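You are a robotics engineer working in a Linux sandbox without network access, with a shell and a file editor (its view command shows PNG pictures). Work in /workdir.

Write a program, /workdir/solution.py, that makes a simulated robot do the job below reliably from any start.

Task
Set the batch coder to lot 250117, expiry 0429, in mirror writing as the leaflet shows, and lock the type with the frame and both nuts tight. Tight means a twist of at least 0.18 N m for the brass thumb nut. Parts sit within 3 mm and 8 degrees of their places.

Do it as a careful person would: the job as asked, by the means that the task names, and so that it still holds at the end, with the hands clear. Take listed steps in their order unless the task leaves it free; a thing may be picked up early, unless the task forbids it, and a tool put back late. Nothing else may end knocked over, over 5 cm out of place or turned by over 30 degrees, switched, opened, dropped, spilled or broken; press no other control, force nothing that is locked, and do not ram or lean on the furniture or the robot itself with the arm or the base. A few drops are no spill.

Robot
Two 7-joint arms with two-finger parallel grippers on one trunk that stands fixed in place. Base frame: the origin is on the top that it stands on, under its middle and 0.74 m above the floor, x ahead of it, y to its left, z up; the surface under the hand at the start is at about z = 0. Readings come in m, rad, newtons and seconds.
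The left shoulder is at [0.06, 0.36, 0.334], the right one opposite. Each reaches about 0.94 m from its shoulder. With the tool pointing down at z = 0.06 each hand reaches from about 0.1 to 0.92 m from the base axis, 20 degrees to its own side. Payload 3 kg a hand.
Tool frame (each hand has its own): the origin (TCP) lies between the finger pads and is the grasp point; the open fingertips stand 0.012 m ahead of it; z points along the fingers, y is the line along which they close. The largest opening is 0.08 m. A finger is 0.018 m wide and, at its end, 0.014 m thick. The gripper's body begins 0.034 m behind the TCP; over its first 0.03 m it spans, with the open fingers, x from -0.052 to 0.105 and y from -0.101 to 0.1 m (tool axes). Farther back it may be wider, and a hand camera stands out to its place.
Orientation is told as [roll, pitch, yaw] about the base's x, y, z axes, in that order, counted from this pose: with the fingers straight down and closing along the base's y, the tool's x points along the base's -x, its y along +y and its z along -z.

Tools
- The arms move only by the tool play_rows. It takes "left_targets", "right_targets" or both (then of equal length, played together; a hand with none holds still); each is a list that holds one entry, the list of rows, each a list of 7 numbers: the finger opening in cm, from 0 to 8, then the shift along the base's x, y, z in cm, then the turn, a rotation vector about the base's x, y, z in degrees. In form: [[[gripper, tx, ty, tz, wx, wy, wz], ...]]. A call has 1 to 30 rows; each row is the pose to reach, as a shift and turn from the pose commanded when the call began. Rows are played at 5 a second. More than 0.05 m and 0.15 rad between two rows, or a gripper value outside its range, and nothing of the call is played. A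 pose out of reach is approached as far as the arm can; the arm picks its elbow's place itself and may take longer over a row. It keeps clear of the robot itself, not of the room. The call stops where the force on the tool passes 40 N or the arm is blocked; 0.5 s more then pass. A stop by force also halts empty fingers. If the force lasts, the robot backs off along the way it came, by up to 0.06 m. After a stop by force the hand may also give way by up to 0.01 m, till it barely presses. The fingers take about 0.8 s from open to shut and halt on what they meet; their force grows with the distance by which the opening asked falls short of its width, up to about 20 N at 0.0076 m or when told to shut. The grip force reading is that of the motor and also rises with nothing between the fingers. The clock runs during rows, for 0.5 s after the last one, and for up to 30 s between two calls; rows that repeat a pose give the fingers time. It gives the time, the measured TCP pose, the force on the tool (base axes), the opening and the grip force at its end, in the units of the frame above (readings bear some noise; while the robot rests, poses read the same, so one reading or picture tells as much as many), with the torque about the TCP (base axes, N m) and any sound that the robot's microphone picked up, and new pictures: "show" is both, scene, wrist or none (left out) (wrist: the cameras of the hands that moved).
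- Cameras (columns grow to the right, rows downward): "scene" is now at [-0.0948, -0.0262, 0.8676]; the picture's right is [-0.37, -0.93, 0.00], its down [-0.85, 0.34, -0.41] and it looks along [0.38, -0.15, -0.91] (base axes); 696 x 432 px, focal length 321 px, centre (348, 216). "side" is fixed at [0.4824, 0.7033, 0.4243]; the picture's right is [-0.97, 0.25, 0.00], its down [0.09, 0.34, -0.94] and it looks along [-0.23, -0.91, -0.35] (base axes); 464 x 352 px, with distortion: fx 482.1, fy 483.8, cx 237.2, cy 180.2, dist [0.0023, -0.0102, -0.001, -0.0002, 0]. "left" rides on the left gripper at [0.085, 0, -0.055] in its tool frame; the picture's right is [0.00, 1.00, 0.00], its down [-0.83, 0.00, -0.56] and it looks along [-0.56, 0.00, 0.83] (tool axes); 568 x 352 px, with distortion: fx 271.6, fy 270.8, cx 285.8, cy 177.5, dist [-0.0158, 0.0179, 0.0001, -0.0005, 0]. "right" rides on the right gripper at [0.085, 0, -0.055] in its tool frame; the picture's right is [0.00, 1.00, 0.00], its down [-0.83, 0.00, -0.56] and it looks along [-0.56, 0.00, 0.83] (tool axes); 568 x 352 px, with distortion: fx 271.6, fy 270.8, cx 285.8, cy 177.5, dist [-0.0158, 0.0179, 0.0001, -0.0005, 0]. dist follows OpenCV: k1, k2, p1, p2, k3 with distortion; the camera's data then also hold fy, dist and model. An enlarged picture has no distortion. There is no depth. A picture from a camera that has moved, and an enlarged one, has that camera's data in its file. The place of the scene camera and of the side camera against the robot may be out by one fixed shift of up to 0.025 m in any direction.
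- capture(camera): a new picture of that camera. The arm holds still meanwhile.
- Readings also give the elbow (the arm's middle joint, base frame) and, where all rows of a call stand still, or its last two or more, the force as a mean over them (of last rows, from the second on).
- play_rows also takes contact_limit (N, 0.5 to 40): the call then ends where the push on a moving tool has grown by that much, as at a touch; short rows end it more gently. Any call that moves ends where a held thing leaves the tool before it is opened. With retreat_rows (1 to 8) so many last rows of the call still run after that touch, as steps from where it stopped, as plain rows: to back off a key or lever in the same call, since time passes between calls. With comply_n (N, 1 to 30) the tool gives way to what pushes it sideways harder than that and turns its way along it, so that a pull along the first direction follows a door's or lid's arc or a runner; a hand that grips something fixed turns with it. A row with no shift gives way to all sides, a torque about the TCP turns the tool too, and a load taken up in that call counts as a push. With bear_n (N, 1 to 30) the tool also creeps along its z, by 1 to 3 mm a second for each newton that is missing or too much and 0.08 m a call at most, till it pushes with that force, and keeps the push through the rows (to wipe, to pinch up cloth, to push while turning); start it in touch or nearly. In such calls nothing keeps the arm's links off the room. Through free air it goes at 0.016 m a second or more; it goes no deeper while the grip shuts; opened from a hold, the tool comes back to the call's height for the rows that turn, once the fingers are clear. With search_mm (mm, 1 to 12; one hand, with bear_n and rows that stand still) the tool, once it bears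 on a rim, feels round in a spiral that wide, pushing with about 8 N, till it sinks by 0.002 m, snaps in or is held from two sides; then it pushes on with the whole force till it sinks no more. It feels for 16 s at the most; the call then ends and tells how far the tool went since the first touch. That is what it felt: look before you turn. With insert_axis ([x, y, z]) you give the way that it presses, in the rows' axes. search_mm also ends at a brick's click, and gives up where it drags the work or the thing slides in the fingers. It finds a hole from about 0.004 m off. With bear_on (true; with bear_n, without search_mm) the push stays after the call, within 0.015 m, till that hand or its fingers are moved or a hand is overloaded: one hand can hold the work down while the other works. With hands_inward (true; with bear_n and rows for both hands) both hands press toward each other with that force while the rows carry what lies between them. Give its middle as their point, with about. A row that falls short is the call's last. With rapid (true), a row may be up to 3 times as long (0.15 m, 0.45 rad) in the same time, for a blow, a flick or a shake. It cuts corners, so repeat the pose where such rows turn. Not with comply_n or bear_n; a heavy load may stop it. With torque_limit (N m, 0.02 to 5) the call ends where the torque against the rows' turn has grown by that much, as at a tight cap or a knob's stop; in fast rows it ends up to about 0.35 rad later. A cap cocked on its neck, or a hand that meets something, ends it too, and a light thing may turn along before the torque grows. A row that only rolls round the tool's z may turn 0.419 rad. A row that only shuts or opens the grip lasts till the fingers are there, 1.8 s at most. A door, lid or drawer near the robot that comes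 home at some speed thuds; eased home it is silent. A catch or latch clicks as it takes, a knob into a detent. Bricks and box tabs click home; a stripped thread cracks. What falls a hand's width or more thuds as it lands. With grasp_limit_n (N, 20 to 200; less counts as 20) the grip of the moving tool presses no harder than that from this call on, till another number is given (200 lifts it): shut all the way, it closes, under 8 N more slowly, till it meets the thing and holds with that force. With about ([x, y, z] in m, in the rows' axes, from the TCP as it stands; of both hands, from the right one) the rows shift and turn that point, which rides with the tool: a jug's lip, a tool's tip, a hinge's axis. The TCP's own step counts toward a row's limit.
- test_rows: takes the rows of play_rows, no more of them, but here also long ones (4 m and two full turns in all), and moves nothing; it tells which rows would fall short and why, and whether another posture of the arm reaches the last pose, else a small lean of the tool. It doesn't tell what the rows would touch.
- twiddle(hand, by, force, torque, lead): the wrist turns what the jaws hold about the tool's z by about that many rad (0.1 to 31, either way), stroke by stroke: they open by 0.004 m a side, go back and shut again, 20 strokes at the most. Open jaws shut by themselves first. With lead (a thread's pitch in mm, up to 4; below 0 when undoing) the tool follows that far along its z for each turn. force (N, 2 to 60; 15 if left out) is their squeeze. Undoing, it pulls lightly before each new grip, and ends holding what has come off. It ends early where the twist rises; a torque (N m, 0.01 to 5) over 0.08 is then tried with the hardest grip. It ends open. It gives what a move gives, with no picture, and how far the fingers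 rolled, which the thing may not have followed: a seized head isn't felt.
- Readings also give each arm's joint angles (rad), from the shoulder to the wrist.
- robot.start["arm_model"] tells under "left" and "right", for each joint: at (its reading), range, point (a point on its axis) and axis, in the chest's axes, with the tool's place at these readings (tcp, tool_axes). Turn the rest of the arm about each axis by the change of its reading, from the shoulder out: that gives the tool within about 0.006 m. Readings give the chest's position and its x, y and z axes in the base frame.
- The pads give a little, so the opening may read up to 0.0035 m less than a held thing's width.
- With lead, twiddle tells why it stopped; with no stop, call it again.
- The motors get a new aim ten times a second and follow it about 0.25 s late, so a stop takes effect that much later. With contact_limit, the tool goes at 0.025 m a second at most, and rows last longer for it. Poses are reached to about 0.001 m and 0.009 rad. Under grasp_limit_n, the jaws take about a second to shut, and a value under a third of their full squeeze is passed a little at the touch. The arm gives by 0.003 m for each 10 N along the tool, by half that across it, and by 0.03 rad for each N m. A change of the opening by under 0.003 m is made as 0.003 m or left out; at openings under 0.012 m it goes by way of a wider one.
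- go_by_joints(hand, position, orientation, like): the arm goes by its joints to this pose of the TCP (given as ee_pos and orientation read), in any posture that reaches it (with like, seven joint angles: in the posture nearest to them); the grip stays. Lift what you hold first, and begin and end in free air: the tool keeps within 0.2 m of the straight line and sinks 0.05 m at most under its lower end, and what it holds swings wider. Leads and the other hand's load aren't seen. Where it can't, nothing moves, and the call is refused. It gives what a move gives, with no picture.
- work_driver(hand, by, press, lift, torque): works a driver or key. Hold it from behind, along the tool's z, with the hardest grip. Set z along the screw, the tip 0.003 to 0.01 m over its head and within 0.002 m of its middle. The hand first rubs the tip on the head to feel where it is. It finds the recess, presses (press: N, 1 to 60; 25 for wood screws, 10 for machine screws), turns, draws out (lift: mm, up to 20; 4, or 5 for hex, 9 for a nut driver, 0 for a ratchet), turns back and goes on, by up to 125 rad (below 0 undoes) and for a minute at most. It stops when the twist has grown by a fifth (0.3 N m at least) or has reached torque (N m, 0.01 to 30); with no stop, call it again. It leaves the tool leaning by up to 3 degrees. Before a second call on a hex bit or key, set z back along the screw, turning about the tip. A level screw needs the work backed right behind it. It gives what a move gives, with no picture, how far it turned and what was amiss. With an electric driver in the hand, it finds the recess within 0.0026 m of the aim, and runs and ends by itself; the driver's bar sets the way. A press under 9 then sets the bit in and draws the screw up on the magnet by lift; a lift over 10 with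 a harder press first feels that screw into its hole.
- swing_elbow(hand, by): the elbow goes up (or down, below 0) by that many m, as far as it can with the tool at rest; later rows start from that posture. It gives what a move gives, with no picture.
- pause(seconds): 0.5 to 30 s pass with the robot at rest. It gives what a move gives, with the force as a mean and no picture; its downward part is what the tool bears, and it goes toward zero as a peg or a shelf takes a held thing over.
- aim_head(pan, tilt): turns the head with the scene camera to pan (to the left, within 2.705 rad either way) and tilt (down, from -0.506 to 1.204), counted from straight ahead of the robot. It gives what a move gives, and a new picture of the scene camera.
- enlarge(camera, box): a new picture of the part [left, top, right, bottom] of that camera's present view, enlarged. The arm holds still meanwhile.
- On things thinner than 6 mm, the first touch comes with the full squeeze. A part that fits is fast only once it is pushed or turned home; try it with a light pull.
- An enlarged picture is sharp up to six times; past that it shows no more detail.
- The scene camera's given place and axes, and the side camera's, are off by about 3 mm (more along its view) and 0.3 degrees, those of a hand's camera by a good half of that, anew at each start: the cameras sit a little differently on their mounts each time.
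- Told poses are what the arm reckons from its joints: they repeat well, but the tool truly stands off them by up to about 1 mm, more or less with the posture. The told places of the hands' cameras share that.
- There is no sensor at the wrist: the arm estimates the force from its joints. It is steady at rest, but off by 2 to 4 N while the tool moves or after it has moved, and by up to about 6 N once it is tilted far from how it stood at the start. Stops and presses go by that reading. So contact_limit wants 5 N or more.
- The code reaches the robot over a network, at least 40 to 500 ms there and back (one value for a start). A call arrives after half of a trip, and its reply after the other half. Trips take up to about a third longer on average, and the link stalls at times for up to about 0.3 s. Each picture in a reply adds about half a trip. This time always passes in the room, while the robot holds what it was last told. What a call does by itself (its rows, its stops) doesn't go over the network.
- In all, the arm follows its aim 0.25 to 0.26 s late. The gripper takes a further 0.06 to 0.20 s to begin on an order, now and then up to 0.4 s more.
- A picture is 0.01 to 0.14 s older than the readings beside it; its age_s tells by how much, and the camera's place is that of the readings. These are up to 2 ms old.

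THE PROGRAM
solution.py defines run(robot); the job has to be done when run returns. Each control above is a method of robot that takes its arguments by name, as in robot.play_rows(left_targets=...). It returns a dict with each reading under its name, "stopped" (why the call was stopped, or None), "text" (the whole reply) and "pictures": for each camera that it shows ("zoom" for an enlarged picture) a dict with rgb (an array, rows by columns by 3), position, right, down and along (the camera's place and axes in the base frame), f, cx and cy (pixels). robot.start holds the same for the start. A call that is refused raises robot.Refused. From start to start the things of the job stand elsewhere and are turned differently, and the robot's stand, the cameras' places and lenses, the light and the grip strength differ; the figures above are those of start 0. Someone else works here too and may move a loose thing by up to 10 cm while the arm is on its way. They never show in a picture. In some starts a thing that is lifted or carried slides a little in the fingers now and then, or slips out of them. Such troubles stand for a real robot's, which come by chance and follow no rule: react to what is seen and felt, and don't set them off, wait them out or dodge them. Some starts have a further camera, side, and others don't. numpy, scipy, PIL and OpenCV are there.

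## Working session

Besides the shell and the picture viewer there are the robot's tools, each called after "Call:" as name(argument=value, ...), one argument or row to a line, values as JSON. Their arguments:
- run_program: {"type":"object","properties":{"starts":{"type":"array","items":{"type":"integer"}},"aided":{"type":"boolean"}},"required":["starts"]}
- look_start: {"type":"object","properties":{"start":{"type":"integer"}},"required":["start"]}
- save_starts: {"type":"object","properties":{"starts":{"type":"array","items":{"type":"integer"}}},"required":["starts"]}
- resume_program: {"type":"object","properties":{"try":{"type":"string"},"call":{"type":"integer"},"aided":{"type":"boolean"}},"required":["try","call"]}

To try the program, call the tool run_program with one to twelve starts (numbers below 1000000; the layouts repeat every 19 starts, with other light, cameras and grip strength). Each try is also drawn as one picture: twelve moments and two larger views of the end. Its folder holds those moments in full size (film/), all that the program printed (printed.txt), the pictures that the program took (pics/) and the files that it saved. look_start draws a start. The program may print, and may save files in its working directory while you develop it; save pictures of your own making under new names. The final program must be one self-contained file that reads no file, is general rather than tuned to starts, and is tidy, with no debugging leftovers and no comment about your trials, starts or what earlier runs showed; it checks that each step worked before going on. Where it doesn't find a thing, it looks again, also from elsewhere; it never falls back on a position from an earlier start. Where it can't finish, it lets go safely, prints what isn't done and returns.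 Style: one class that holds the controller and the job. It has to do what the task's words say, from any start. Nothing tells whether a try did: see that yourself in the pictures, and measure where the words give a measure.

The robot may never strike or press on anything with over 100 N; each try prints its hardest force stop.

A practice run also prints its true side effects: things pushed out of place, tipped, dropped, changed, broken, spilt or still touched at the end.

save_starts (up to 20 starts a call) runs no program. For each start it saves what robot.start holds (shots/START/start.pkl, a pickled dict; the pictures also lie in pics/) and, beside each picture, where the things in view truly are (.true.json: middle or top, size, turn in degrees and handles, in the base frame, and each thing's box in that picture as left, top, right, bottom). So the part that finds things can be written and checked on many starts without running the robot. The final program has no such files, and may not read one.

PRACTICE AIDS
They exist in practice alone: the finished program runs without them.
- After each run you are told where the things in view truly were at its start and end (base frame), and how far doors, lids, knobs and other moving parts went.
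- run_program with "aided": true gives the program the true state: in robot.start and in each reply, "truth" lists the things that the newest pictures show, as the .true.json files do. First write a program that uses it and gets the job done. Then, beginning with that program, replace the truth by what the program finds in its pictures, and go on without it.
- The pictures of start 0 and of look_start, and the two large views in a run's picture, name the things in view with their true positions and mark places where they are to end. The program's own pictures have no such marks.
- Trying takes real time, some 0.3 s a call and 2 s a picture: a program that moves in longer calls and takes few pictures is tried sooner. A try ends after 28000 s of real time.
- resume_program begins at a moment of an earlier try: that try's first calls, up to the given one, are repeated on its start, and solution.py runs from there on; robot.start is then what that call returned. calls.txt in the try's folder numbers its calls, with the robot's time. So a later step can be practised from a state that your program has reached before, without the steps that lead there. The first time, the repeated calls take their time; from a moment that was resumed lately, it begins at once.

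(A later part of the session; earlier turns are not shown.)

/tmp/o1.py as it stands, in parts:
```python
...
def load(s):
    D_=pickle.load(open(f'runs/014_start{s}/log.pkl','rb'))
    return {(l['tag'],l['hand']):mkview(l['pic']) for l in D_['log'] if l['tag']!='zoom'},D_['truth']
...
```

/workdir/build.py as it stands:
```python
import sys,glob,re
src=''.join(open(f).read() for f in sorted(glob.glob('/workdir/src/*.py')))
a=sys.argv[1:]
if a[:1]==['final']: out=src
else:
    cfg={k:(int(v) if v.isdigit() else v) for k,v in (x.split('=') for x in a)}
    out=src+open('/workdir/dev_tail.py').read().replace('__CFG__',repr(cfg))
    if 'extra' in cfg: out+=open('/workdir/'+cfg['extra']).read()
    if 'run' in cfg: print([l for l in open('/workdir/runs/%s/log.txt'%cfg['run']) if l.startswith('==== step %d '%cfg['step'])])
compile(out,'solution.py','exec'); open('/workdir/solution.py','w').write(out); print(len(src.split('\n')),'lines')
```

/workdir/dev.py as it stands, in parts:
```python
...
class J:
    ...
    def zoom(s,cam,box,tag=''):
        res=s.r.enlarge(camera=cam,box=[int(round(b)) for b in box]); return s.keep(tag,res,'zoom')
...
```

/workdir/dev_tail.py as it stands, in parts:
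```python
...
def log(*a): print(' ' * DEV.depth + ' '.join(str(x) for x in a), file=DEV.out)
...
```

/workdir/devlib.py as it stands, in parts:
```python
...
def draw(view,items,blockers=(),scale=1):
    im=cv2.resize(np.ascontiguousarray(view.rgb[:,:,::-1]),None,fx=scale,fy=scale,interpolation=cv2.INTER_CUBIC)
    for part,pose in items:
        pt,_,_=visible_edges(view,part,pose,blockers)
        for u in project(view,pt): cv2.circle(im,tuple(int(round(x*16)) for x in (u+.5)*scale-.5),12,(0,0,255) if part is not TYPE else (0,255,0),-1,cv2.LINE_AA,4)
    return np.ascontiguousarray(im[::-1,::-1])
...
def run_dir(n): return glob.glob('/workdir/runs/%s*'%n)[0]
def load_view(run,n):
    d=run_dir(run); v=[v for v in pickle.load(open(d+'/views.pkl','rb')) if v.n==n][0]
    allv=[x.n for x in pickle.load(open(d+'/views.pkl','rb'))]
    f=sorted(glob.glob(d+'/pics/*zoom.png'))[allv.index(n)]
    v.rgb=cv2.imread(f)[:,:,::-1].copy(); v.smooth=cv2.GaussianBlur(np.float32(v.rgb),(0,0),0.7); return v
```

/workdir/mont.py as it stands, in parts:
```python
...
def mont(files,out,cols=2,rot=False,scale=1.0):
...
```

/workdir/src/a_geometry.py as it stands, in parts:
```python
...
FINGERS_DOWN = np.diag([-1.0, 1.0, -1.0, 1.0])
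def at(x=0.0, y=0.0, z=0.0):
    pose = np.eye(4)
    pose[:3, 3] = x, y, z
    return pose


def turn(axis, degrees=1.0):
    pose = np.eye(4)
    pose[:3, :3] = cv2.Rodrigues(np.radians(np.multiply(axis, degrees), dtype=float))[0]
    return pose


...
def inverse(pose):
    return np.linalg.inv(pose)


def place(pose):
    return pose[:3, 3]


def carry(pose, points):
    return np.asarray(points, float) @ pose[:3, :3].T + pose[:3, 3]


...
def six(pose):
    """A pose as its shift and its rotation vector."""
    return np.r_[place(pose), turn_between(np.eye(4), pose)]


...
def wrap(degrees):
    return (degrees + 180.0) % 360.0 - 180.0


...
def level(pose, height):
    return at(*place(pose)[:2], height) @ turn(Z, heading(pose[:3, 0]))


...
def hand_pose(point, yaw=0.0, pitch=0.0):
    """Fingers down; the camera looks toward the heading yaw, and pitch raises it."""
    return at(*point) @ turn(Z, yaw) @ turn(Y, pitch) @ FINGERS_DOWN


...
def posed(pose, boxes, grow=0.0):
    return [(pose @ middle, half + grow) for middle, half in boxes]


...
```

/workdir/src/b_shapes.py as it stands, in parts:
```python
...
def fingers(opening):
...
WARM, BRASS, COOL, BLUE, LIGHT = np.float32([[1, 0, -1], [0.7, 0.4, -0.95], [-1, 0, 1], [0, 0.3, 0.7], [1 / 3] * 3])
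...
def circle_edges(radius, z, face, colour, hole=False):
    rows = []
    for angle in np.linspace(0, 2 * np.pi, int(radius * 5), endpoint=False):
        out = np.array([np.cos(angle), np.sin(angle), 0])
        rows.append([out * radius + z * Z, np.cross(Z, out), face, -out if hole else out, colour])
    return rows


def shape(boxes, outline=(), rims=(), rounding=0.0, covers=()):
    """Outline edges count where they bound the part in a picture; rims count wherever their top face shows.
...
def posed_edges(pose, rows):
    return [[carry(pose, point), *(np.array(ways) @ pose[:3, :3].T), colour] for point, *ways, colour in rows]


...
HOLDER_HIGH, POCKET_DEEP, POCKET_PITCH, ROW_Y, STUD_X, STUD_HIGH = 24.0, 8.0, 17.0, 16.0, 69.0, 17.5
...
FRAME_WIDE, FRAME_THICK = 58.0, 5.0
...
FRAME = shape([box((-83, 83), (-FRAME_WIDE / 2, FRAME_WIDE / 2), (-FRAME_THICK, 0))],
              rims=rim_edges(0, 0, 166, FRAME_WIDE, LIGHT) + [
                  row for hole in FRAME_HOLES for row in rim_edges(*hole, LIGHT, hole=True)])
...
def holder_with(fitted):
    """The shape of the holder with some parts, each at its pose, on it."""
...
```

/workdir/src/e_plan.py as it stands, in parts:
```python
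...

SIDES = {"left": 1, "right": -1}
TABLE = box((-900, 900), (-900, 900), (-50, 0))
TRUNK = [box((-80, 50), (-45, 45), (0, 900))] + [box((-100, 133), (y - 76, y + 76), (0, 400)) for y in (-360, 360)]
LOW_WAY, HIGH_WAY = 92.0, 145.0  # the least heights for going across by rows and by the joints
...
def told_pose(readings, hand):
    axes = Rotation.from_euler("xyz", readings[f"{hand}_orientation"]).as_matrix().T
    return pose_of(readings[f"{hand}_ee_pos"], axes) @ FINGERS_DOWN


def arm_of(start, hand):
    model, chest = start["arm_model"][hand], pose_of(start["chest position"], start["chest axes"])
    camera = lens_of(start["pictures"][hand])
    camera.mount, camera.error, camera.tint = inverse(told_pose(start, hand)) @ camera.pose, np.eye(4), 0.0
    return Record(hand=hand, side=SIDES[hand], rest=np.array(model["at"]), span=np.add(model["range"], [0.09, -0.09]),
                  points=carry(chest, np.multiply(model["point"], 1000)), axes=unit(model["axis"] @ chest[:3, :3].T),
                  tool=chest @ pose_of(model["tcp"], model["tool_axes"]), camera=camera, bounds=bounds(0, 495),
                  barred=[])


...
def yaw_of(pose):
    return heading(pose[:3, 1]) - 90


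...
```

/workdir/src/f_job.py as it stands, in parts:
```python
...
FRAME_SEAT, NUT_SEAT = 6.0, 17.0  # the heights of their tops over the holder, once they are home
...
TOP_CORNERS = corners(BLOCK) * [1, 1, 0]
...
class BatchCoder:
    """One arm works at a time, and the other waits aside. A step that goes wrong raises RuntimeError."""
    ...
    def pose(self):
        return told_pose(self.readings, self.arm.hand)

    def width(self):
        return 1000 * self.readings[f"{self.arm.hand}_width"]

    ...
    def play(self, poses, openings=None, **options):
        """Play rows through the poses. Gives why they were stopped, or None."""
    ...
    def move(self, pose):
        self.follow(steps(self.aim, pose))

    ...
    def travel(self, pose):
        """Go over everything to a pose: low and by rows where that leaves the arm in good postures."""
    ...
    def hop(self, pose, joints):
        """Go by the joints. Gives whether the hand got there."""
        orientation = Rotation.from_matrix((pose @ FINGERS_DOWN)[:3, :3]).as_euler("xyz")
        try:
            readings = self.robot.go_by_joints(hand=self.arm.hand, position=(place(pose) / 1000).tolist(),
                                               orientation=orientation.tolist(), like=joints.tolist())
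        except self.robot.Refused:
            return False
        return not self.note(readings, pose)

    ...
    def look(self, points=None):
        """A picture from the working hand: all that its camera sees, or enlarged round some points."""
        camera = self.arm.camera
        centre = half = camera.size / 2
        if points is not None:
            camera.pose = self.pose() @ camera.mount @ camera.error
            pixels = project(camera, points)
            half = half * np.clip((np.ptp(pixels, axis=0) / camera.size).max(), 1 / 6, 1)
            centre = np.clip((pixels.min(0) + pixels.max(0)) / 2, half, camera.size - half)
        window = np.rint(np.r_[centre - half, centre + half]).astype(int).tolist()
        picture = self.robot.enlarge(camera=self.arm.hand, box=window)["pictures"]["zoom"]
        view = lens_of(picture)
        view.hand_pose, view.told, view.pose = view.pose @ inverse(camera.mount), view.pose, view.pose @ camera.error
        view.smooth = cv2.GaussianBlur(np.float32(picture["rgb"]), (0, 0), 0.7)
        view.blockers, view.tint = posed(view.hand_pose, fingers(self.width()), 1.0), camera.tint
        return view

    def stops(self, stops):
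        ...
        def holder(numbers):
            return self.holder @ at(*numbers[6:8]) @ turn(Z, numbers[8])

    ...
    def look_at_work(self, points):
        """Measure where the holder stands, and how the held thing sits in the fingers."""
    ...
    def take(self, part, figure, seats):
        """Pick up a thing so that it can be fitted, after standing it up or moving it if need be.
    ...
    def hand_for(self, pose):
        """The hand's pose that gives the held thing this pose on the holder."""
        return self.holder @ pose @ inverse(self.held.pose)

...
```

View /workdir/v/m.png

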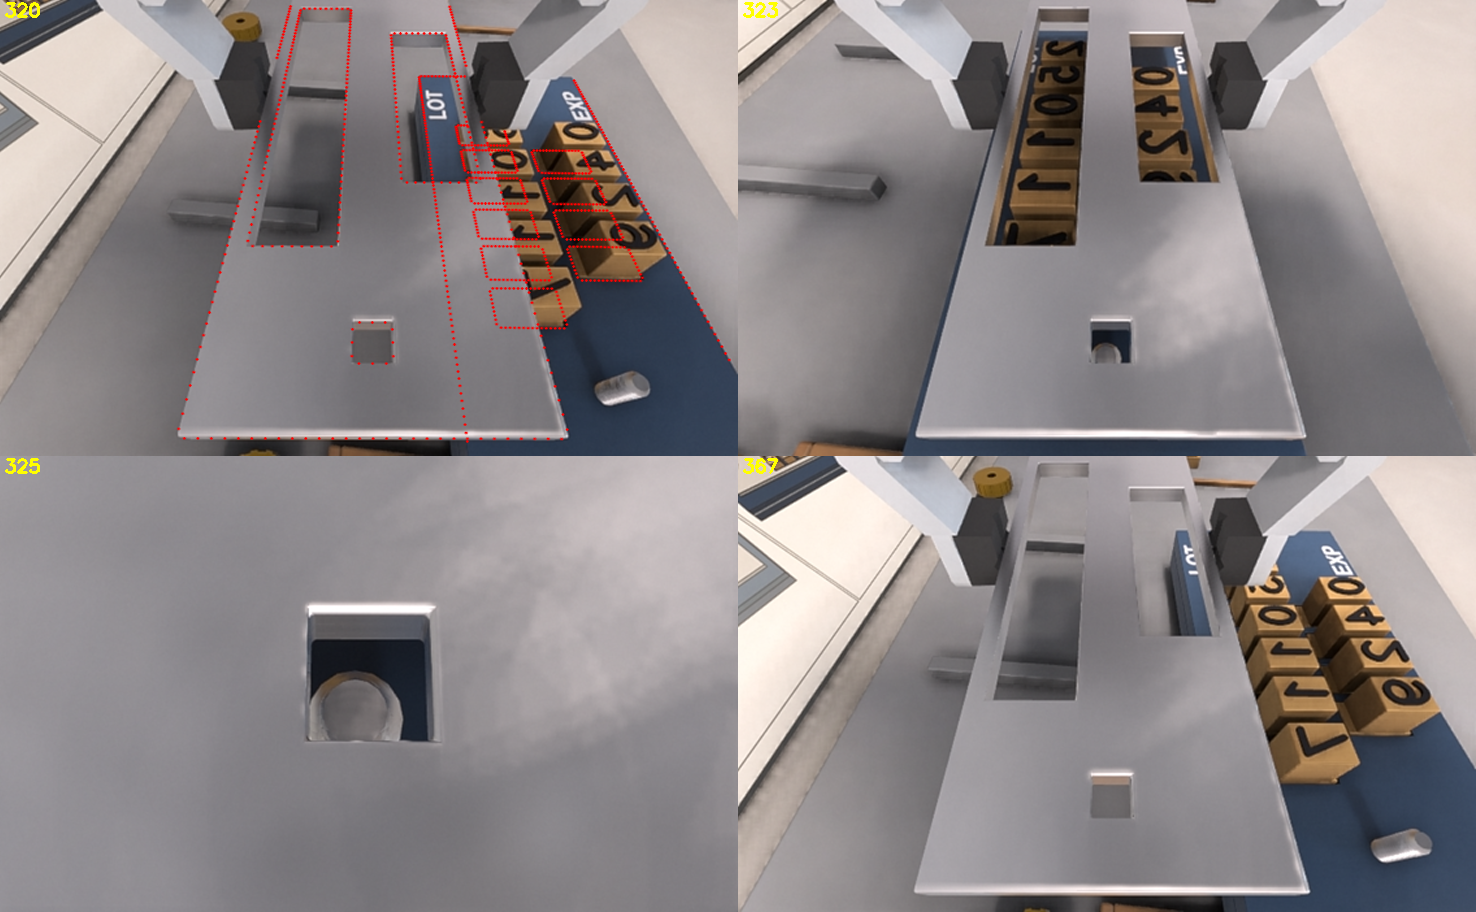

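```bash
cd /workdir && cat devlib.py mont.py | head -70; cat > /tmp/t1.py <<'E'
import sys; sys.path.insert(0,'/workdir')
from devlib import *; from mont import mont
run='022_start12'
d=run_dir(run); V=pickle.load(open(d+'/views.pkl','rb')); F=sorted(glob.glob(d+'/pics/*zoom.png'))
def get(n):
    k=[v.n for v in V].index(n); v=V[k]; v.rgb=cv2.imread(F[k-len(V)])[:,:,::-1].copy(); v.smooth=cv2.GaussianBlur(np.float32(v.rgb),(0,0),0.7); return v
H=get(304).fits[-1][1]; H=level(H,H[2,3])
v=get(320); held=inverse(v.hand_pose)@v.fits[0][1]
print(six(inverse(FINGERS_DOWN)@held))
ST=shape([],rims=[r for x in(-69,69) for r in posed_edges(at(x,0,17.5),circle_edges(3,0,Z,LIGHT))]*3)
ims=[]
for n in (304,323,325):
    v=get(n)
    ims.append(draw(v,[(holder_with([]),H),(ST,H)]+([(FRAME,v.hand_pose@held)] if n>304 else []),scale=1.6))
mont(ims,'/workdir/v/m.png',2)
E
python3 /tmp/t1.py
```

```text
import sys, pickle, json, glob
_src=''.join(open(f).read() for f in sorted(glob.glob('/workdir/src/*.py')))
exec(compile(_src,'lib','exec'))
np.set_printoptions(precision=2,suppress=True,linewidth=170)
PARTS = dict(TYPE=TYPE, NUT=NUT, FRAME=FRAME, TRAYS=TRAYS, LEAFLET=LEAFLET)
def mkview(p,corr=np.eye(4),blockers=()):
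    v=lens_of(p); v.told=v.pose; v.pose=v.pose@corr; v.rgb=p['rgb']; v.smooth=cv2.GaussianBlur(np.float32(p['rgb']),(0,0),0.7); v.blockers=list(blockers); return v
def draw(view,items,blockers=(),scale=1):
    im=cv2.resize(np.ascontiguousarray(view.rgb[:,:,::-1]),None,fx=scale,fy=scale,interpolation=cv2.INTER_CUBIC)
    for part,pose in items:
        pt,_,_=visible_edges(view,part,pose,blockers)
        for u in project(view,pt): cv2.circle(im,tuple(int(round(x*16)) for x in (u+.5)*scale-.5),12,(0,0,255) if part is not TYPE else (0,255,0),-1,cv2.LINE_AA,4)
    return np.ascontiguousarray(im[::-1,::-1])
def truth_pose(t,z): return at(t['centre'][0]*1000,t['centre'][1]*1000,z)@turn(Z,t['yaw'])
class U(pickle.Unpickler):
    def persistent_load(s, k): return PARTS[k]
def run_dir(n): return glob.glob('/workdir/runs/%s*'%n)[0]
def load_view(run,n):
    d=run_dir(run); v=[v for v in pickle.load(open(d+'/views.pkl','rb')) if v.n==n][0]
    allv=[x.n for x in pickle.load(open(d+'/views.pkl','rb'))]
    f=sorted(glob.glob(d+'/pics/*zoom.png'))[allv.index(n)]
    v.rgb=cv2.imread(f)[:,:,::-1].copy(); v.smooth=cv2.GaussianBlur(np.float32(v.rgb),(0,0),0.7); return v
import sys, cv2, numpy as np
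def mont(files,out,cols=2,rot=False,scale=1.0):
    ims=[cv2.imread(f) if isinstance(f,str) else f for f in files]
    if rot: ims=[i[::-1,::-1] for i in ims]
    ims=[cv2.resize(np.ascontiguousarray(i),None,fx=scale,fy=scale,interpolation=cv2.INTER_CUBIC if scale>1 else cv2.INTER_AREA) for i in ims]
    H=max(i.shape[0] for i in ims); W=max(i.shape[1] for i in ims)
    rows=(len(ims)+cols-1)//cols
    o=np.zeros((rows*H,cols*W,3),np.uint8)
    for k,i in enumerate(ims):
        o[k//cols*H:k//cols*H+i.shape[0],k%cols*W:k%cols*W+i.shape[1]]=i
        if isinstance(files[k],str): cv2.putText(o,files[k].split('/')[-1][:-4],(k%cols*W+3,k//cols*H+14),0,0.5,(0,255,255),1)
    cv2.imwrite(out,o)
if __name__=='__main__':
    a=sys.argv[1:]
    mont(a[4:],a[0],int(a[1]),a[2]=='r',float(a[3]))
[ 0.26  0.56 -6.54  0.14  0.2  -0.05]
```

View /workdir/v/m.png

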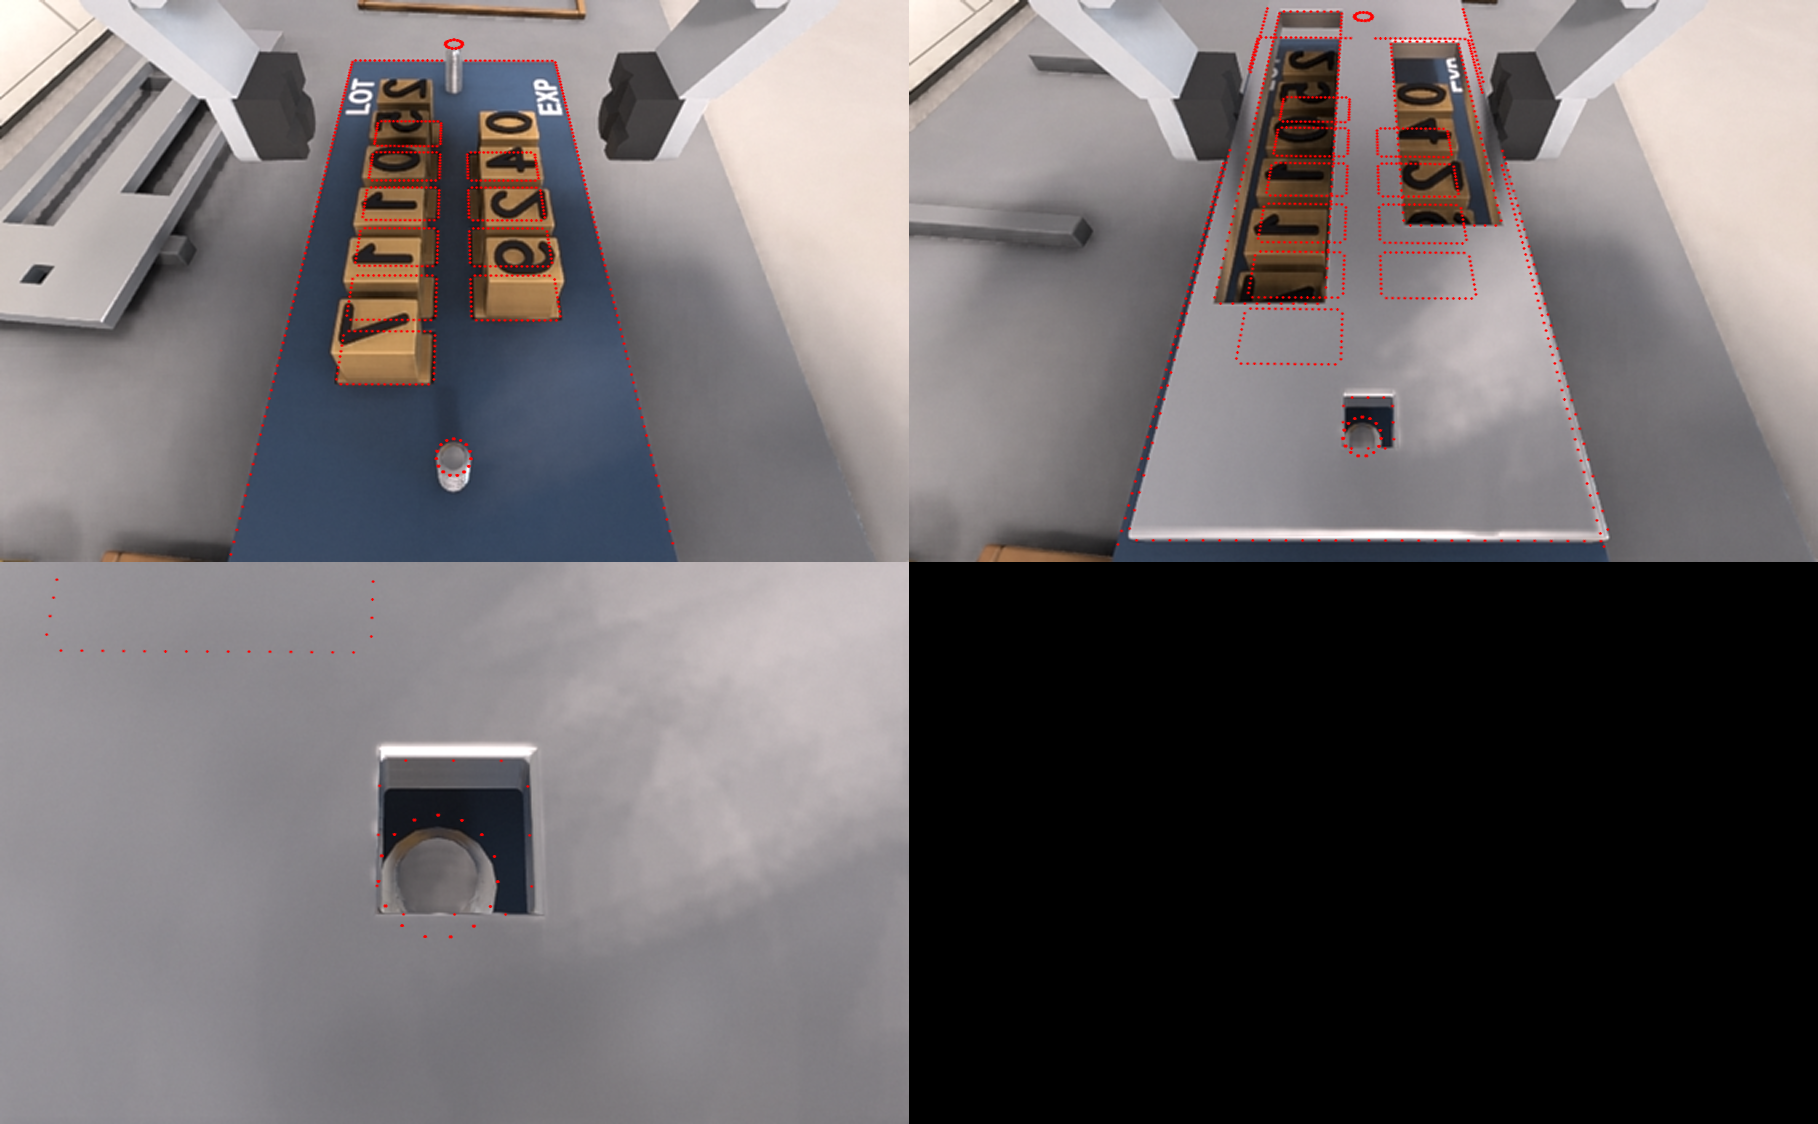

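```bash
cd /workdir && cat >> /tmp/t1.py <<'E'
J=pickle.load(open(d+'/joints.pkl','rb'))
seat=at(z=6)
for n in (323,325):
    v=get(n); print(n,six(inverse(H@seat)@v.hand_pose@held))
for c,name,h,r,kw in J:
    if 321<c<366: 
        e=inverse(H@seat)@told_pose(r,h)@held
        print(c,name,six(e),'holes',carry(e,[[-69,0,0],[69,0,0]])[:,:2].ravel()-[-69,0,69,0], np.round(r['left_joint angles'],3))
E
python3 /tmp/t1.py; grep -l "search_mm" runs/*/calls.txt | head -20
```

```text
[ 0.26  0.56 -6.54  0.14  0.2  -0.05]
323 [-0.62 -0.59 21.44 -0.19 -0.18  0.13]
325 [-0.1  -0.52 18.96 -0.17 -0.19  0.13]
322 play_rows [-0.35 -0.04 21.28 -0.15 -0.09  0.13] holes [-0.35 -0.2  -0.35  0.11] [ 0.49  0.24  0.37  2.66 -0.31  0.27 -0.33]
324 play_rows [-0.24  0.05 18.88 -0.15 -0.09  0.13] holes [-0.24 -0.11 -0.24  0.2 ] [ 0.5   0.25  0.36  2.66 -0.32  0.26 -0.32]
326 play_rows [-0.34  0.06 19.38 -0.15 -0.09  0.13] holes [-0.34 -0.1  -0.34  0.21] [ 0.5   0.25  0.36  2.66 -0.32  0.26 -0.33]
327 play_rows [ 0.69  0.46 16.18 -0.15  0.02  0.13] holes [0.69 0.31 0.69 0.62] [ 0.51  0.26  0.35  2.65 -0.33  0.25 -0.31]
328 play_rows [-0.11  0.34 18.98 -0.15 -0.09  0.13] holes [-0.11  0.18 -0.11  0.49] [ 0.5   0.25  0.36  2.66 -0.32  0.26 -0.32]
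329 play_rows [ 0.67 -0.79 20.09  0.31  0.08 -0.38] holes [ 0.67 -0.33  0.67 -1.25] [ 0.51  0.25  0.35  2.66 -0.34  0.26 -0.31]
330 play_rows [ 1.24 -0.24 15.99  0.31 -0.03 -0.38] holes [ 1.24  0.22  1.23 -0.7 ] [ 0.52  0.26  0.34  2.65 -0.35  0.25 -0.3 ]
331 play_rows [ 0.72 -0.2  19.29  0.25  0.08 -0.38] holes [ 0.73  0.26  0.72 -0.66] [ 0.51  0.25  0.35  2.66 -0.34  0.26 -0.31]
332 play_rows [-1.22  0.24 19.78 -0.15 -0.15  0.13] holes [-1.22  0.08 -1.22  0.39] [ 0.49  0.25  0.36  2.66 -0.32  0.26 -0.33]
333 play_rows [-0.64  0.18 15.68 -0.15 -0.03  0.13] holes [-0.63  0.02 -0.64  0.34] [ 0.51  0.26  0.35  2.66 -0.33  0.25 -0.31]
334 play_rows [-1.15  0.03 19.78 -0.15 -0.03  0.13] holes [-1.15 -0.13 -1.15  0.19] [ 0.49  0.25  0.36  2.66 -0.32  0.26 -0.33]
335 play_rows [-0.1   0.44 19.28 -0.15 -0.15  0.13] holes [-0.1   0.28 -0.1   0.59] [ 0.5   0.25  0.36  2.66 -0.32  0.26 -0.32]
336 play_rows [-0.4   0.36 15.28 -0.15 -0.15  0.13] holes [-0.4   0.2  -0.41  0.52] [ 0.5   0.26  0.35  2.66 -0.34  0.25 -0.31]
337 play_rows [-0.72  0.39 19.48 -0.15 -0.03  0.13] holes [-0.72  0.23 -0.72  0.55] [ 0.49  0.25  0.36  2.66 -0.32  0.26 -0.33]
338 play_rows [-0.04 -0.83 19.59  0.31  0.08  0.02] holes [-0.04 -0.85 -0.04 -0.8 ] [ 0.51  0.25  0.35  2.66 -0.34  0.26 -0.3 ]
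339 play_rows [ 0.4   0.74 15.39  0.25  0.08  0.13] holes [0.4  0.58 0.4  0.9 ] [ 0.52  0.26  0.34  2.65 -0.36  0.25 -0.29]
340 play_rows [-0.1  -0.32 19.79  0.25  0.08  0.13] holes [-0.1  -0.48 -0.1  -0.16] [ 0.51  0.25  0.35  2.66 -0.34  0.26 -0.3 ]
341 play_rows [ 1.11 -0.47 20.29 -0.03  0.02 -0.33] holes [ 1.11 -0.07  1.11 -0.86] [ 0.5   0.25  0.36  2.66 -0.32  0.27 -0.32]
342 play_rows [ 1.7  -0.71 16.19  0.02 -0.09 -0.33] holes [ 1.7  -0.32  1.7  -1.11] [ 0.51  0.26  0.35  2.65 -0.34  0.25 -0.3 ]
343 play_rows [ 0.82 -0.34 19.09 -0.03  0.02 -0.21] holes [ 0.82 -0.08  0.82 -0.59] [ 0.5   0.25  0.36  2.66 -0.33  0.26 -0.32]
344 play_rows [-1.23  0.24 19.58 -0.09 -0.03  0.3 ] holes [-1.23 -0.12 -1.24  0.61] [ 0.5   0.25  0.36  2.66 -0.33  0.26 -0.31]
345 play_rows [-1.2  -0.56 16.09 -0.09 -0.09  0.19] holes [-1.2  -0.79 -1.2  -0.34] [ 0.51  0.26  0.35  2.66 -0.34  0.25 -0.3 ]
346 play_rows [-1.85  0.3  19.18 -0.09  0.08  0.3 ] holes [-1.84 -0.07 -1.85  0.66] [ 0.5   0.25  0.36  2.66 -0.33  0.26 -0.31]
347 play_rows [ 0.12  1.83 20.08 -0.09 -0.03 -0.33] holes [0.12 2.22 0.12 1.43] [ 0.49  0.25  0.36  2.65 -0.33  0.27 -0.33]
348 play_rows [-0.01  1.45 16.09  0.02 -0.09 -0.33] holes [-0.01  1.84 -0.01  1.06] [ 0.5   0.26  0.35  2.65 -0.34  0.25 -0.31]
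349 play_rows [ 0.19  1.62 19.08 -0.09  0.08 -0.21] holes [0.19 1.87 0.19 1.36] [ 0.49  0.25  0.36  2.65 -0.33  0.26 -0.32]
350 play_rows [-0.03 -0.87 19.88 -0.09 -0.03  0.3 ] holes [-0.03 -1.24 -0.03 -0.5 ] [ 0.5   0.25  0.36  2.66 -0.33  0.26 -0.31]
351 play_rows [ 0.23 -1.38 16.19  0.02 -0.09  0.19] holes [ 0.23 -1.61  0.23 -1.15] [ 0.51  0.26  0.35  2.66 -0.34  0.25 -0.3 ]
352 play_rows [-0.39 -1.44 19.38 -0.09  0.08  0.3 ] holes [-0.39 -1.81 -0.4  -1.07] [ 0.5   0.25  0.36  2.66 -0.33  0.26 -0.31]
353 play_rows [ 1.11  0.65 19.49  0.02 -0.03  0.19] holes [1.11 0.42 1.11 0.88] [ 0.5   0.25  0.36  2.65 -0.33  0.26 -0.31]
354 play_rows [ 1.97  0.25 15.58 -0.09  0.08  0.19] holes [1.97 0.03 1.97 0.48] [ 0.51  0.27  0.35  2.65 -0.35  0.26 -0.3 ]
355 play_rows [ 1.28  0.42 18.98 -0.09  0.08  0.3 ] holes [1.28 0.05 1.28 0.78] [ 0.5   0.26  0.36  2.65 -0.33  0.26 -0.31]
356 play_rows [-2.45  0.15 19.08 -0.09  0.02 -0.15] holes [-2.45  0.33 -2.45 -0.04] [ 0.49  0.25  0.36  2.66 -0.33  0.26 -0.32]
357 play_rows [-0.87 -0.26 15.19  0.25 -0.03 -0.38] holes [-0.87  0.21 -0.88 -0.72] [ 0.51  0.26  0.34  2.66 -0.36  0.25 -0.3 ]
358 play_rows [-2.3  -0.33 19.39  0.25  0.08 -0.27] holes [-2.3  -0.01 -2.3  -0.65] [ 0.5   0.25  0.36  2.67 -0.34  0.26 -0.31]
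359 play_rows [-0.78  2.13 19.19  0.14  0.08  0.25] holes [-0.78  1.84 -0.78  2.43] [ 0.5   0.25  0.36  2.66 -0.34  0.26 -0.3 ]
360 play_rows [-0.8   1.93 15.89  0.14  0.08  0.25] holes [-0.8   1.64 -0.8   2.23] [ 0.51  0.26  0.34  2.65 -0.35  0.25 -0.29]
361 play_rows [-0.86  2.34 19.69  0.14  0.08  0.25] holes [-0.86  2.04 -0.86  2.64] [ 0.49  0.25  0.36  2.66 -0.34  0.26 -0.31]
362 play_rows [ 0.7  -1.86 19.78 -0.26 -0.09 -0.33] holes [ 0.7  -1.47  0.7  -2.25] [ 0.49  0.25  0.38  2.66 -0.32  0.26 -0.33]
363 play_rows [-0.15 -1.28 15.88 -0.26 -0.09 -0.33] holes [-0.15 -0.89 -0.15 -1.68] [ 0.5   0.26  0.36  2.66 -0.34  0.25 -0.31]
364 play_rows [-0.25 -2.38 19.48 -0.26 -0.09 -0.33] holes [-0.25 -1.98 -0.25 -2.77] [ 0.48  0.25  0.38  2.66 -0.32  0.26 -0.33]
```

```bash
cd /workdir && cat > /tmp/t2.py <<'E'
import sys; sys.path.insert(0,'/workdir')
from devlib import *
for run in ('021_start12','021_start14'):
    d=run_dir(run); V=pickle.load(open(d+'/views.pkl','rb')); J={c:(h,r) for c,name,h,r,kw in pickle.load(open(d+'/joints.pkl','rb'))}
    out={}
    for v in V:
        c=v.n if v.n in J else v.n-1
        if c in J:
            h,r=J[c]; out.setdefault((h,c==v.n),[]).append(six(inverse(told_pose(r,h))@v.hand_pose))
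    for h,a in out.items(): a=np.array(a); print(run,h,len(a),a.mean(0),a.std(0))
for s in (0,5,12,14):
    st=pickle.load(open('/workdir/shots/%d/start.pkl'%s,'rb'))
    for h in SIDES: print(s,h,six(arm_of(st,h).camera.mount),st['pictures'][h]['position'],st[h+'_ee_pos'],st[h+'_orientation'])
E
python3 /tmp/t2.py; ls runs/022_start12/pics | tail -4; cat runs/022_start12/pics/$(ls runs/022_start12/pics | grep json | tail -1)
```

```text
021_start12 ('right', False) 47 [ 0.38 -0.25 -0.38 -0.06  0.04  0.03] [0.82 0.55 0.37 0.07 0.05 0.05]
021_start12 ('left', False) 59 [ 0.04 -0.42 -0.2   0.01 -0.07 -0.01] [0.31 0.51 0.31 0.05 0.06 0.05]
021_start14 ('right', False) 64 [ 0.04  0.3  -0.03 -0.   -0.03  0.01] [0.64 0.47 0.2  0.04 0.04 0.04]
021_start14 ('left', False) 70 [ 0.4  -0.2   0.23  0.03 -0.03 -0.05] [0.29 0.27 0.18 0.04 0.04 0.03]
0 left [ 85.1    0.67 -55.4  -26.78 -26.79  87.16] [ 0.47 -0.04  0.42] [0.5581, -0.0428, 0.3631] [0.0, 0.0, 0.002]
0 right [ 84.3    0.07 -53.9  -26.79 -26.82  87.14] [ 0.31 -0.4   0.4 ] [0.3925, -0.4037, 0.3463] [0.0, 0.0, 0.002]
5 left [ 85.1   -0.13 -55.5  -26.75 -26.85  87.17] [0.52 0.22 0.41] [0.6053, 0.2164, 0.3532] [0.0, 0.0, 0.002]
5 right [ 85.6    0.8  -53.7  -26.84 -26.81  87.07] [ 0.49 -0.26  0.39] [0.5774, -0.2572, 0.3377] [0.0, 0.0, 0.0]
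12 left [ 85.5    0.5  -55.5  -26.73 -26.76  87.06] [0.42 0.16 0.38] [0.5091, 0.164, 0.3252] [0.0, 0.0, 0.0]
12 right [ 84.01   0.   -53.63 -26.75 -26.84  87.02] [ 0.47 -0.3   0.37] [0.5521, -0.2955, 0.3206] [0.0, 0.002, 0.0]
14 left [ 84.7    0.6  -55.9  -26.79 -26.76  87.16] [0.4  0.26 0.35] [0.4809, 0.2559, 0.2976] [0.0, 0.0, 0.0]
14 right [ 85.    -0.7  -54.   -26.77 -26.78  87.09] [ 0.45 -0.17  0.33] [0.5326, -0.1723, 0.2778] [0.0, 0.0, 0.0]
368_zoom.json
368_zoom.png
411_zoom.json
411_zoom.png
{"position": [0.3783, 0.1205, 0.1448], "right": [0.9956, 0.0947, -0.0013], "down": [0.0791, -0.8241, 0.5608], "along": [0.0521, -0.5585, -0.828], "f": 269.1, "cx": 285.2, "cy": 176.9, "age_s": 0.039}
```

```bash
cd /workdir && cat > /tmp/t2.py <<'E'
import sys; sys.path.insert(0,'/workdir')
from devlib import *
for run in ('021_start12','021_start14'):
    d=run_dir(run); V=pickle.load(open(d+'/views.pkl','rb')); J={c:(h,r) for c,name,h,r,kw in pickle.load(open(d+'/joints.pkl','rb'))}
    out={}
    for v in V:
        c=v.n-1
        if c in J:
            h,r=J[c]; T=told_pose(r,h); out.setdefault(h,[]).append(np.r_[place(v.told)-carry(T,[85,0,-55]),place(T),wrap(yaw_of(T)),c])
    for h,a in out.items():
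        a=np.array(a); print(run,h,len(a),a.mean(0)[:3],a.std(0)[:3])
        if run=='021_start12': print(a[::3])
E
python3 /tmp/t2.py
```

```text
021_start12 right 47 [ 0.91 -0.02 -1.25] [0.26 0.22 0.26]
[[   0.95   -0.46   -1.38  429.8  -169.6   280.4     0.27    6.  ]
 [   0.62   -0.19   -1.43  307.6    18.9   131.9    90.01   36.  ]
 [   1.06    0.1    -1.24  359.4  -250.1   270.2     0.     53.  ]
 [   0.82   -0.33   -0.96  328.6   -15.7    65.5    95.28   88.  ]
 [   0.52    0.07   -1.33  326.8     3.2    98.3    95.11  106.  ]
 [   0.59   -0.03   -1.83  239.    155.5    90.4  -174.52  163.  ]
 [   1.12    0.55   -1.06  321.5    52.1    82.3    94.71  181.  ]
 [   0.88   -0.05   -1.1   294.6     0.4    65.5    95.4   224.  ]
 [   1.16   -0.1    -1.61  293.1    17.8    98.3    95.11  242.  ]
 [   1.01   -0.32   -0.9   429.6  -169.8   279.6    -0.23  327.  ]
 [   1.14    0.18   -1.16  359.3  -250.2   270.1     0.07  336.  ]
 [   0.48   -0.22   -1.17  430.5  -170.    279.9    -0.18  380.  ]
 [   0.88    0.3    -1.29  359.9  -249.5   269.8    -0.02  424.  ]
 [   0.99   -0.02   -1.14  430.   -170.1   279.7     0.24  468.  ]
 [   1.07    0.12   -1.15  359.5  -249.9   270.2     0.11  477.  ]
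 [   0.65   -0.13   -1.16  430.2  -169.9   279.5    -0.21  521.  ]]
021_start12 left 59 [-0.38  0.59  0.72] [0.23 0.23 0.26]
[[   0.13    0.8     0.1   429.5   169.6   280.4     0.06   14.  ]
 [  -0.51    0.64    0.66  311.     35.9   132.    -90.01   23.  ]
 [  -0.04    0.2     0.86  359.5   250.3   270.1     0.22   69.  ]
 [  -0.57    0.7     0.79  324.3    16.6    65.1   -84.94  132.  ]
 [  -0.63    0.52    0.5   322.6    39.     98.1   -85.03  150.  ]
 [  -0.37    0.35    0.54  223.8  -228.5    89.7   -27.73  186.  ]
 [  -0.63    0.55    1.34  319.9    73.2    81.6   -84.69  204.  ]
 [  -0.42    0.97    0.7   290.3    33.9    65.9   -84.68  269.  ]
 [  -0.31    0.37    0.56  288.8    52.1    97.9   -84.68  289.  ]
 [  -0.57    0.61    0.63  435.    -20.8    87.7   -90.18  300.  ]
 [  -0.24    0.35    0.76  360.    249.8   269.8    -0.25  322.  ]
 [  -0.11    0.47    0.55  450.3   250.     83.1   -89.61  347.  ]
 [  -0.44    0.42    0.66  359.9   250.3   270.3    -0.11  369.  ]
 [  -0.67    0.42    0.96  452.8   250.4    81.9   -90.24  394.  ]
 [  -0.13    0.63    0.79  360.1   249.9   270.2     0.16  416.  ]
 [  -0.72    0.48    0.68  452.2   250.3    82.6   -89.9   441.  ]
 [  -0.83    0.58    0.65  360.1   249.5   270.1     0.11  463.  ]
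 [  -0.42    0.37    0.95  452.4   250.2    82.3   -89.21  488.  ]
 [  -0.26    0.64    0.84  359.7   250.2   269.6     0.04  510.  ]
 [  -0.3     0.9     0.7   436.5   265.2    83.6   -60.39  535.  ]]
021_start14 right 64 [-0.03 -0.8  -1.07] [0.18 0.21 0.19]
021_start14 left 70 [0.45 0.35 0.56] [0.18 0.19 0.16]
```

```bash
cd /workdir && python3 - <<'E'
import sys; sys.path.insert(0,'/workdir')
from devlib import *
import os
a=[]
for s in sorted(os.listdir('shots'),key=int):
    st=pickle.load(open('/workdir/shots/%s/start.pkl'%s,'rb'))
    for h in SIDES: a.append(six(arm_of(st,h).camera.mount))
a=np.array(a); print(len(a),a.mean(0),a.std(0),a.min(0),a.max(0))
E
python3 - <<'E'
import re
p='/workdir/src/e_plan.py'; s=open(p).read()
s=s.replace('''    camera.mount, camera.error, camera.tint = inverse(told_pose(start, hand)) @ camera.pose, np.eye(4), 0.0
''','''    camera.mount, camera.error, camera.tint = inverse(told_pose(start, hand)) @ camera.pose, np.eye(4), 0.0
    camera.mount[:3, 3] = CAMERA_PLACE
    bias = place(camera.pose @ inverse(camera.mount)) - place(told_pose(start, hand))
''')
s=s.replace('''camera=camera, bounds=bounds(0, 495),
                  barred=[])''','''camera=camera, bias=bias,
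                  bounds=bounds(0, 495), barred=[])''')
s=s.replace('''SIDES = {"left": 1, "right": -1}
''','''SIDES = {"left": 1, "right": -1}
CAMERA_PLACE = 85.0, 0.0, -55.0  # on the hand
''')
open(p,'w').write(s)
p='/workdir/src/f_job.py'; s=open(p).read()
s=s.replace('''        return told_pose(self.readings, self.arm.hand)
''','''        """Where the hand is. Its readings are all off by one shift against the places told of its camera."""
        return at(*self.arm.bias) @ told_pose(self.readings, self.arm.hand)
''')
s=s.replace('''position=(place(pose) / 1000).tolist(),
                                               orientation=orientation.tolist(), like=joints.tolist())''','''position=position.tolist(),
                                               orientation=orientation.tolist(), like=joints.tolist())''')
s=s.replace('''        orientation = Rotation.from_matrix((pose @ FINGERS_DOWN)[:3, :3]).as_euler("xyz")
''','''        position = (place(pose) - self.arm.bias) / 1000
        orientation = Rotation.from_matrix((pose @ FINGERS_DOWN)[:3, :3]).as_euler("xyz")
''')
s=s.replace('''        view.blockers, view.tint = posed(view.hand_pose, fingers(self.width()), 1.0), camera.tint
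''','''        view.blockers, view.tint = posed(view.hand_pose, fingers(self.width()), 1.0), camera.tint
        self.arm.bias += 0.15 * (place(view.hand_pose) - place(self.pose()))
''')
open(p,'w').write(s)
E
cat > x1.py <<'E'
def patch(self):
    for arm,b in ((self.arm,0),(self.other,0)):
        arm.camera.mount[:3,3]=CAMERA_PLACE
        arm.bias=np.array({'left':[-0.38,0.59,0.72],'right':[0.91,-0.02,-1.25]}[arm.hand])
    self.aim=at(*self.arm.bias)@self.aim
def exp(self):
    if not hasattr(self.arm,'bias'): patch(self)
    seat=at(z=FRAME_SEAT); on_studs = STUD_HIGH + FRAME_THICK - FRAME_SEAT
    self.take(FRAME,None,[seat])
    s=np.sign(self.holder[0,1])
    for x,y,w in [(0,0,0),(1,0,0),(0,1,0),(-1,-1,0),(0,0,.4),(0,0,-.4),(0,0,.8),(0,0,-.8)]:
        self.travel(self.hand_for(at(y=75*s,z=35)@seat)); self.look_at_work(TOP_CORNERS)
        log('held',six(inverse(FINGERS_DOWN)@self.held.pose))
        self.move(self.hand_for(at(z=35)@seat))
        self.move(self.hand_for(at(x,y,on_studs+2)@seat@turn(Z,w)))
        log('BEFORE',x,y,w,err(self,seat))
        self.play([self.aim]*3,bear_n=8,search_mm=2.5,insert_axis=[0,0,-1])
        log('AFTER',err(self,seat)); self.look()
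        self.move(at(z=35-err(self,seat)[2])@self.aim)
def err(self,seat): return six(inverse(self.holder @ seat) @ self.pose() @ self.held.pose)
BatchCoder.set_frame=exp
E
python3 build.py run=021_start12 step=12 last=12 extra=x1.py
```

```text
38 [ 84.99   0.01 -54.69 -26.8  -26.81  87.08] [0.53 0.58 0.85 0.07 0.06 0.07] [ 84.01  -1.03 -55.9  -26.93 -26.93  86.9 ] [ 86.11   0.9  -53.6  -26.65 -26.69  87.2 ]
['==== step 12 the frame after call 298 cpu 18 13:01:08\n']
1496 lines
```

Call:
resume_program(
  try="021_start12",
  call=298,
  aided=true,
)

```text
start 12: the program ran to its end; ended at 599 s after 74 calls; force stops 2, the hardest at 40 N; side effects: coder frame is still touched; picture: runs/023_start12/film.png
truly, at the start (base frame, m): blue type holder middle [0.308, 0.028, 0.029], turned -85.0 degrees; figure zero type middle [0.433, 0.276, 0.021], turned 128.0 degrees; figure zero type middle [0.421, -0.13, 0.021], turned 147.0 degrees; figure one type middle [0.448, 0.195, 0.021], turned 54.0 degrees; figure one type middle [0.241, 0.155, 0.021], turned 5.0 degrees; figure two type middle [0.202, 0.192, 0.021], turned 32.0 degrees; figure two type middle [0.205, -0.14, 0.021], turned 85.0 degrees; figure four type middle [0.45, -0.24, 0.021], turned 94.0 degrees; figure five type middle [0.487, -0.272, 0.021], turned 154.0 degrees; figure seven type middle [0.224, -0.228, 0.021], turned -28.0 degrees; figure nine type middle [0.268, -0.328, 0.021], turned -107.0 degrees; locking frame middle [0.435, -0.02, 0.019], turned -90.0 degrees; brass thumb nut middle [0.4, 0.133, 0.014], turned -76.0 degrees; brass thumb nut middle [0.486, -0.135, 0.014], turned 155.0 degrees; coder leaflet middle [0.62, -0.011, 0.133], turned -91.0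 degrees; figure three type middle [0.345, -0.189, 0.021], turned -88.0 degrees
truly, at the end (base frame, m): blue type holder middle [0.307, 0.03, 0.029], turned -85.0 degrees; figure zero type middle [0.324, 0.023, 0.038], turned 96.0 degrees; figure zero type middle [0.294, 0.004, 0.037], turned -84.0 degrees; figure one type middle [0.322, 0.04, 0.038], turned -84.0 degrees; figure one type middle [0.321, 0.057, 0.038], turned -85.0 degrees; figure two type middle [0.327, -0.011, 0.037], turned -84.0 degrees; figure two type middle [0.29, 0.037, 0.038], turned -84.0 degrees; figure four type middle [0.292, 0.02, 0.038], turned -84.0 degrees; figure five type middle [0.326, 0.006, 0.037], turned -84.0 degrees; figure seven type middle [0.319, 0.074, 0.038], turned -84.0 degrees; figure nine type middle [0.289, 0.054, 0.038], turned -85.0 degrees; locking frame middle [0.308, 0.03, 0.072], turned -84.0 degrees; brass thumb nut middle [0.4, 0.133, 0.014], turned -76.0 degrees; brass thumb nut middle [0.486, -0.135, 0.014], turned 155.0 degrees; coder work board middle [0.35, -0.02, 0.008], turned -90.0 degrees; figure three type middle [0.345, -0.189, 0.021], turned -88.0 degrees
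The coder is set and locked.
```

```bash
cd /workdir && grep -E "BEFORE|AFTER|bear_n|^held|fit .* HOLDER" runs/023_start12/log.txt | cut -c1-420
```

```text
 fit 311 HOLDER P[307.3  28.3  31.8] y-84.7 l0.0 moved [ 0.    0.03 -0.    0.   -0.01 -0.1 ] share 1.00
held [-0.1   0.04 -6.56 -0.01  0.02  0.19]
BEFORE 0 0 0 [-0.26 -0.03 18.84  0.16  0.14 -0.12]
.314 457.2 l 3 bear_n=8 search=2.5 [305.2  30.   45.8] [  0.    0.4 -83.8] F [0.4, -1.9, -0.5] Tz -0.1 w 57.3 44.4 q3 0.3 q7 -14   row 3 (left hand): the force on the tool passed its limit at 40 N (the readings are from after the  
AFTER [-2.51 -2.36  2.34 -0.01  0.42  1.09]
 fit 319 HOLDER P[307.2  28.3  31.8] y-84.6 l0.0 moved [ 0.   -0.11  0.01 -0.    0.02  0.16] share 0.79
held [-0.15  0.04 -6.57 -0.    0.47  0.35]
BEFORE 1 0 0 [ 1.28  0.46 18.15 -0.    0.07  0.11]
.322 481.5 l 3 bear_n=8 search=2.5 [304.6  28.9  59.3] [  0.1  -0.6 -81.8] F [-3.4, -3.9, 9.0] Tz -0.08 w 57.3 45.0 q3 0.3 q7 -14   
AFTER [-1.44 -2.89 15.85  0.11 -0.1   3.09]
 fit 327 HOLDER P[307.1  28.3  31.8] y-84.4 l0.0 moved [ 0.   -0.08  0.01 -0.    0.02  0.15] share 0.82
held [-0.24  0.05 -6.4   0.03  1.78  0.29]
BEFORE 0 1 0 [-0.57  1.21 17.58  0.03  0.17  0.3 ]
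.330 504.2 l 3 bear_n=8 search=2.5 [309.6  29.9  51. ] [  0.4  -4.5 -83.3] F [-2.0, 0.5, 1.6] Tz -0.15 w 57.3 45.0 q3 0.3 q7 -16   row 3 (left hand): it sank and bears again, or is held from two sides; the commanded pose is now th 
AFTER [-1.54  2.4   7.68  0.45 -2.75  1.41]
 fit 335 HOLDER P[308.   28.4  31.7] y-84.5 l0.0 moved [ 0.    0.85 -0.06  0.01 -0.01 -0.13] share 1.00
held [-0.09  0.03 -6.01 -0.14 -1.24  0.17]
BEFORE -1 -1 0 [-1.27 -0.94 17.94 -0.14 -0.15 -0.2 ]
.338 515.0 l 3 bear_n=8 search=2.5 [308.5  28.7  46.1] [ -0.2   1.2 -84.9] F [0.4, -0.5, 0.0] Tz -0.03 w 57.3 44.9 q3 0.3 q7 -13   row 3 (left hand): it sank and bears again, or is held from two sides; the commanded pose is now th 
AFTER [-0.96  0.21  3.14 -0.31 -0.03 -0.2 ]
 fit 343 HOLDER P[308.   28.4  31.7] y-84.6 l0.0 moved [ 0.    0.01 -0.    0.   -0.   -0.04] share 1.00
held [-0.1   0.05 -5.9  -0.22 -0.87  0.16]
BEFORE 0 0 0.4 [ 0.03 -0.09 18.2   0.19 -0.07  0.22]
.346 539.5 l 3 bear_n=8 search=2.5 [307.8  29.4  45.9] [  0.    1.  -85.5] F [8.1, -1.1, 5.3] Tz -0.17 w 57.3 44.9 q3 0.3 q7 -12   
AFTER [-1.72 -0.47  3.   -0.22  0.1  -0.74]
 fit 351 HOLDER P[307.5  28.4  31.8] y-84.9 l0.0 moved [ 0.   -0.43  0.03 -0.   -0.03 -0.35] share 0.93
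held [-0.15  0.05 -5.96 -0.2  -0.39  0.2 ]
BEFORE 0 0 -0.4 [-0.35 -0.97 17.82 -0.19  0.13 -0.46]
.354 554.5 l 3 bear_n=8 search=2.5 [307.1  31.1  45.8] [  0.1   0.3 -84.5] F [0.9, -1.6, 0.7] Tz -0.02 w 57.3 44.2 q3 0.3 q7 -11   row 3 (left hand): the force on the tool passed its limit at 40 N (the readings are from after the  
AFTER [-3.51 -0.57  2.82 -0.08 -0.1   0.63]
 fit 359 HOLDER P[307.1  28.3  31.8] y-84.6 l0.0 moved [-0.   -0.45  0.03 -0.    0.03  0.36] share 0.94
held [-0.15  0.05 -5.72 -0.12 -0.22  0.16]
BEFORE 0 0 0.8 [ 0.05  0.44 18.09 -0.12  0.13  0.75]
.362 578.1 l 3 bear_n=8 search=2.5 [306.8  30.4  54.8] [  0.2   2.2 -83.5] F [0.8, -0.8, 5.8] Tz -0.16 w 57.3 44.9 q3 0.4 q7 -11   
AFTER [-3.04 -0.48 11.99  0.03  1.96  1.26]
 fit 367 HOLDER P[307.2  28.3  31.8] y-84.5 l0.0 moved [-0.    0.1  -0.01  0.    0.01  0.08] share 0.93
held [ 0.13  0.05 -5.28 -0.03  3.72 -0.05]
BEFORE 0 0 -0.8 [-0.02  0.03 17.8   0.09  0.11 -0.97]
.370 597.2 l 3 bear_n=8 search=2.5 [307.6  30.6  53.4] [ -0.6  -1.3 -84.3] F [-0.5, -1.0, 0.7] Tz -0.15 w 57.1 44.7 q3 0.4 q7 -16   row 3 (left hand): it sank and bears again, or is held from two sides; the commanded pose is now th 
AFTER [-2.52  0.19 11.09 -0.66  2.46  0.15]
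```

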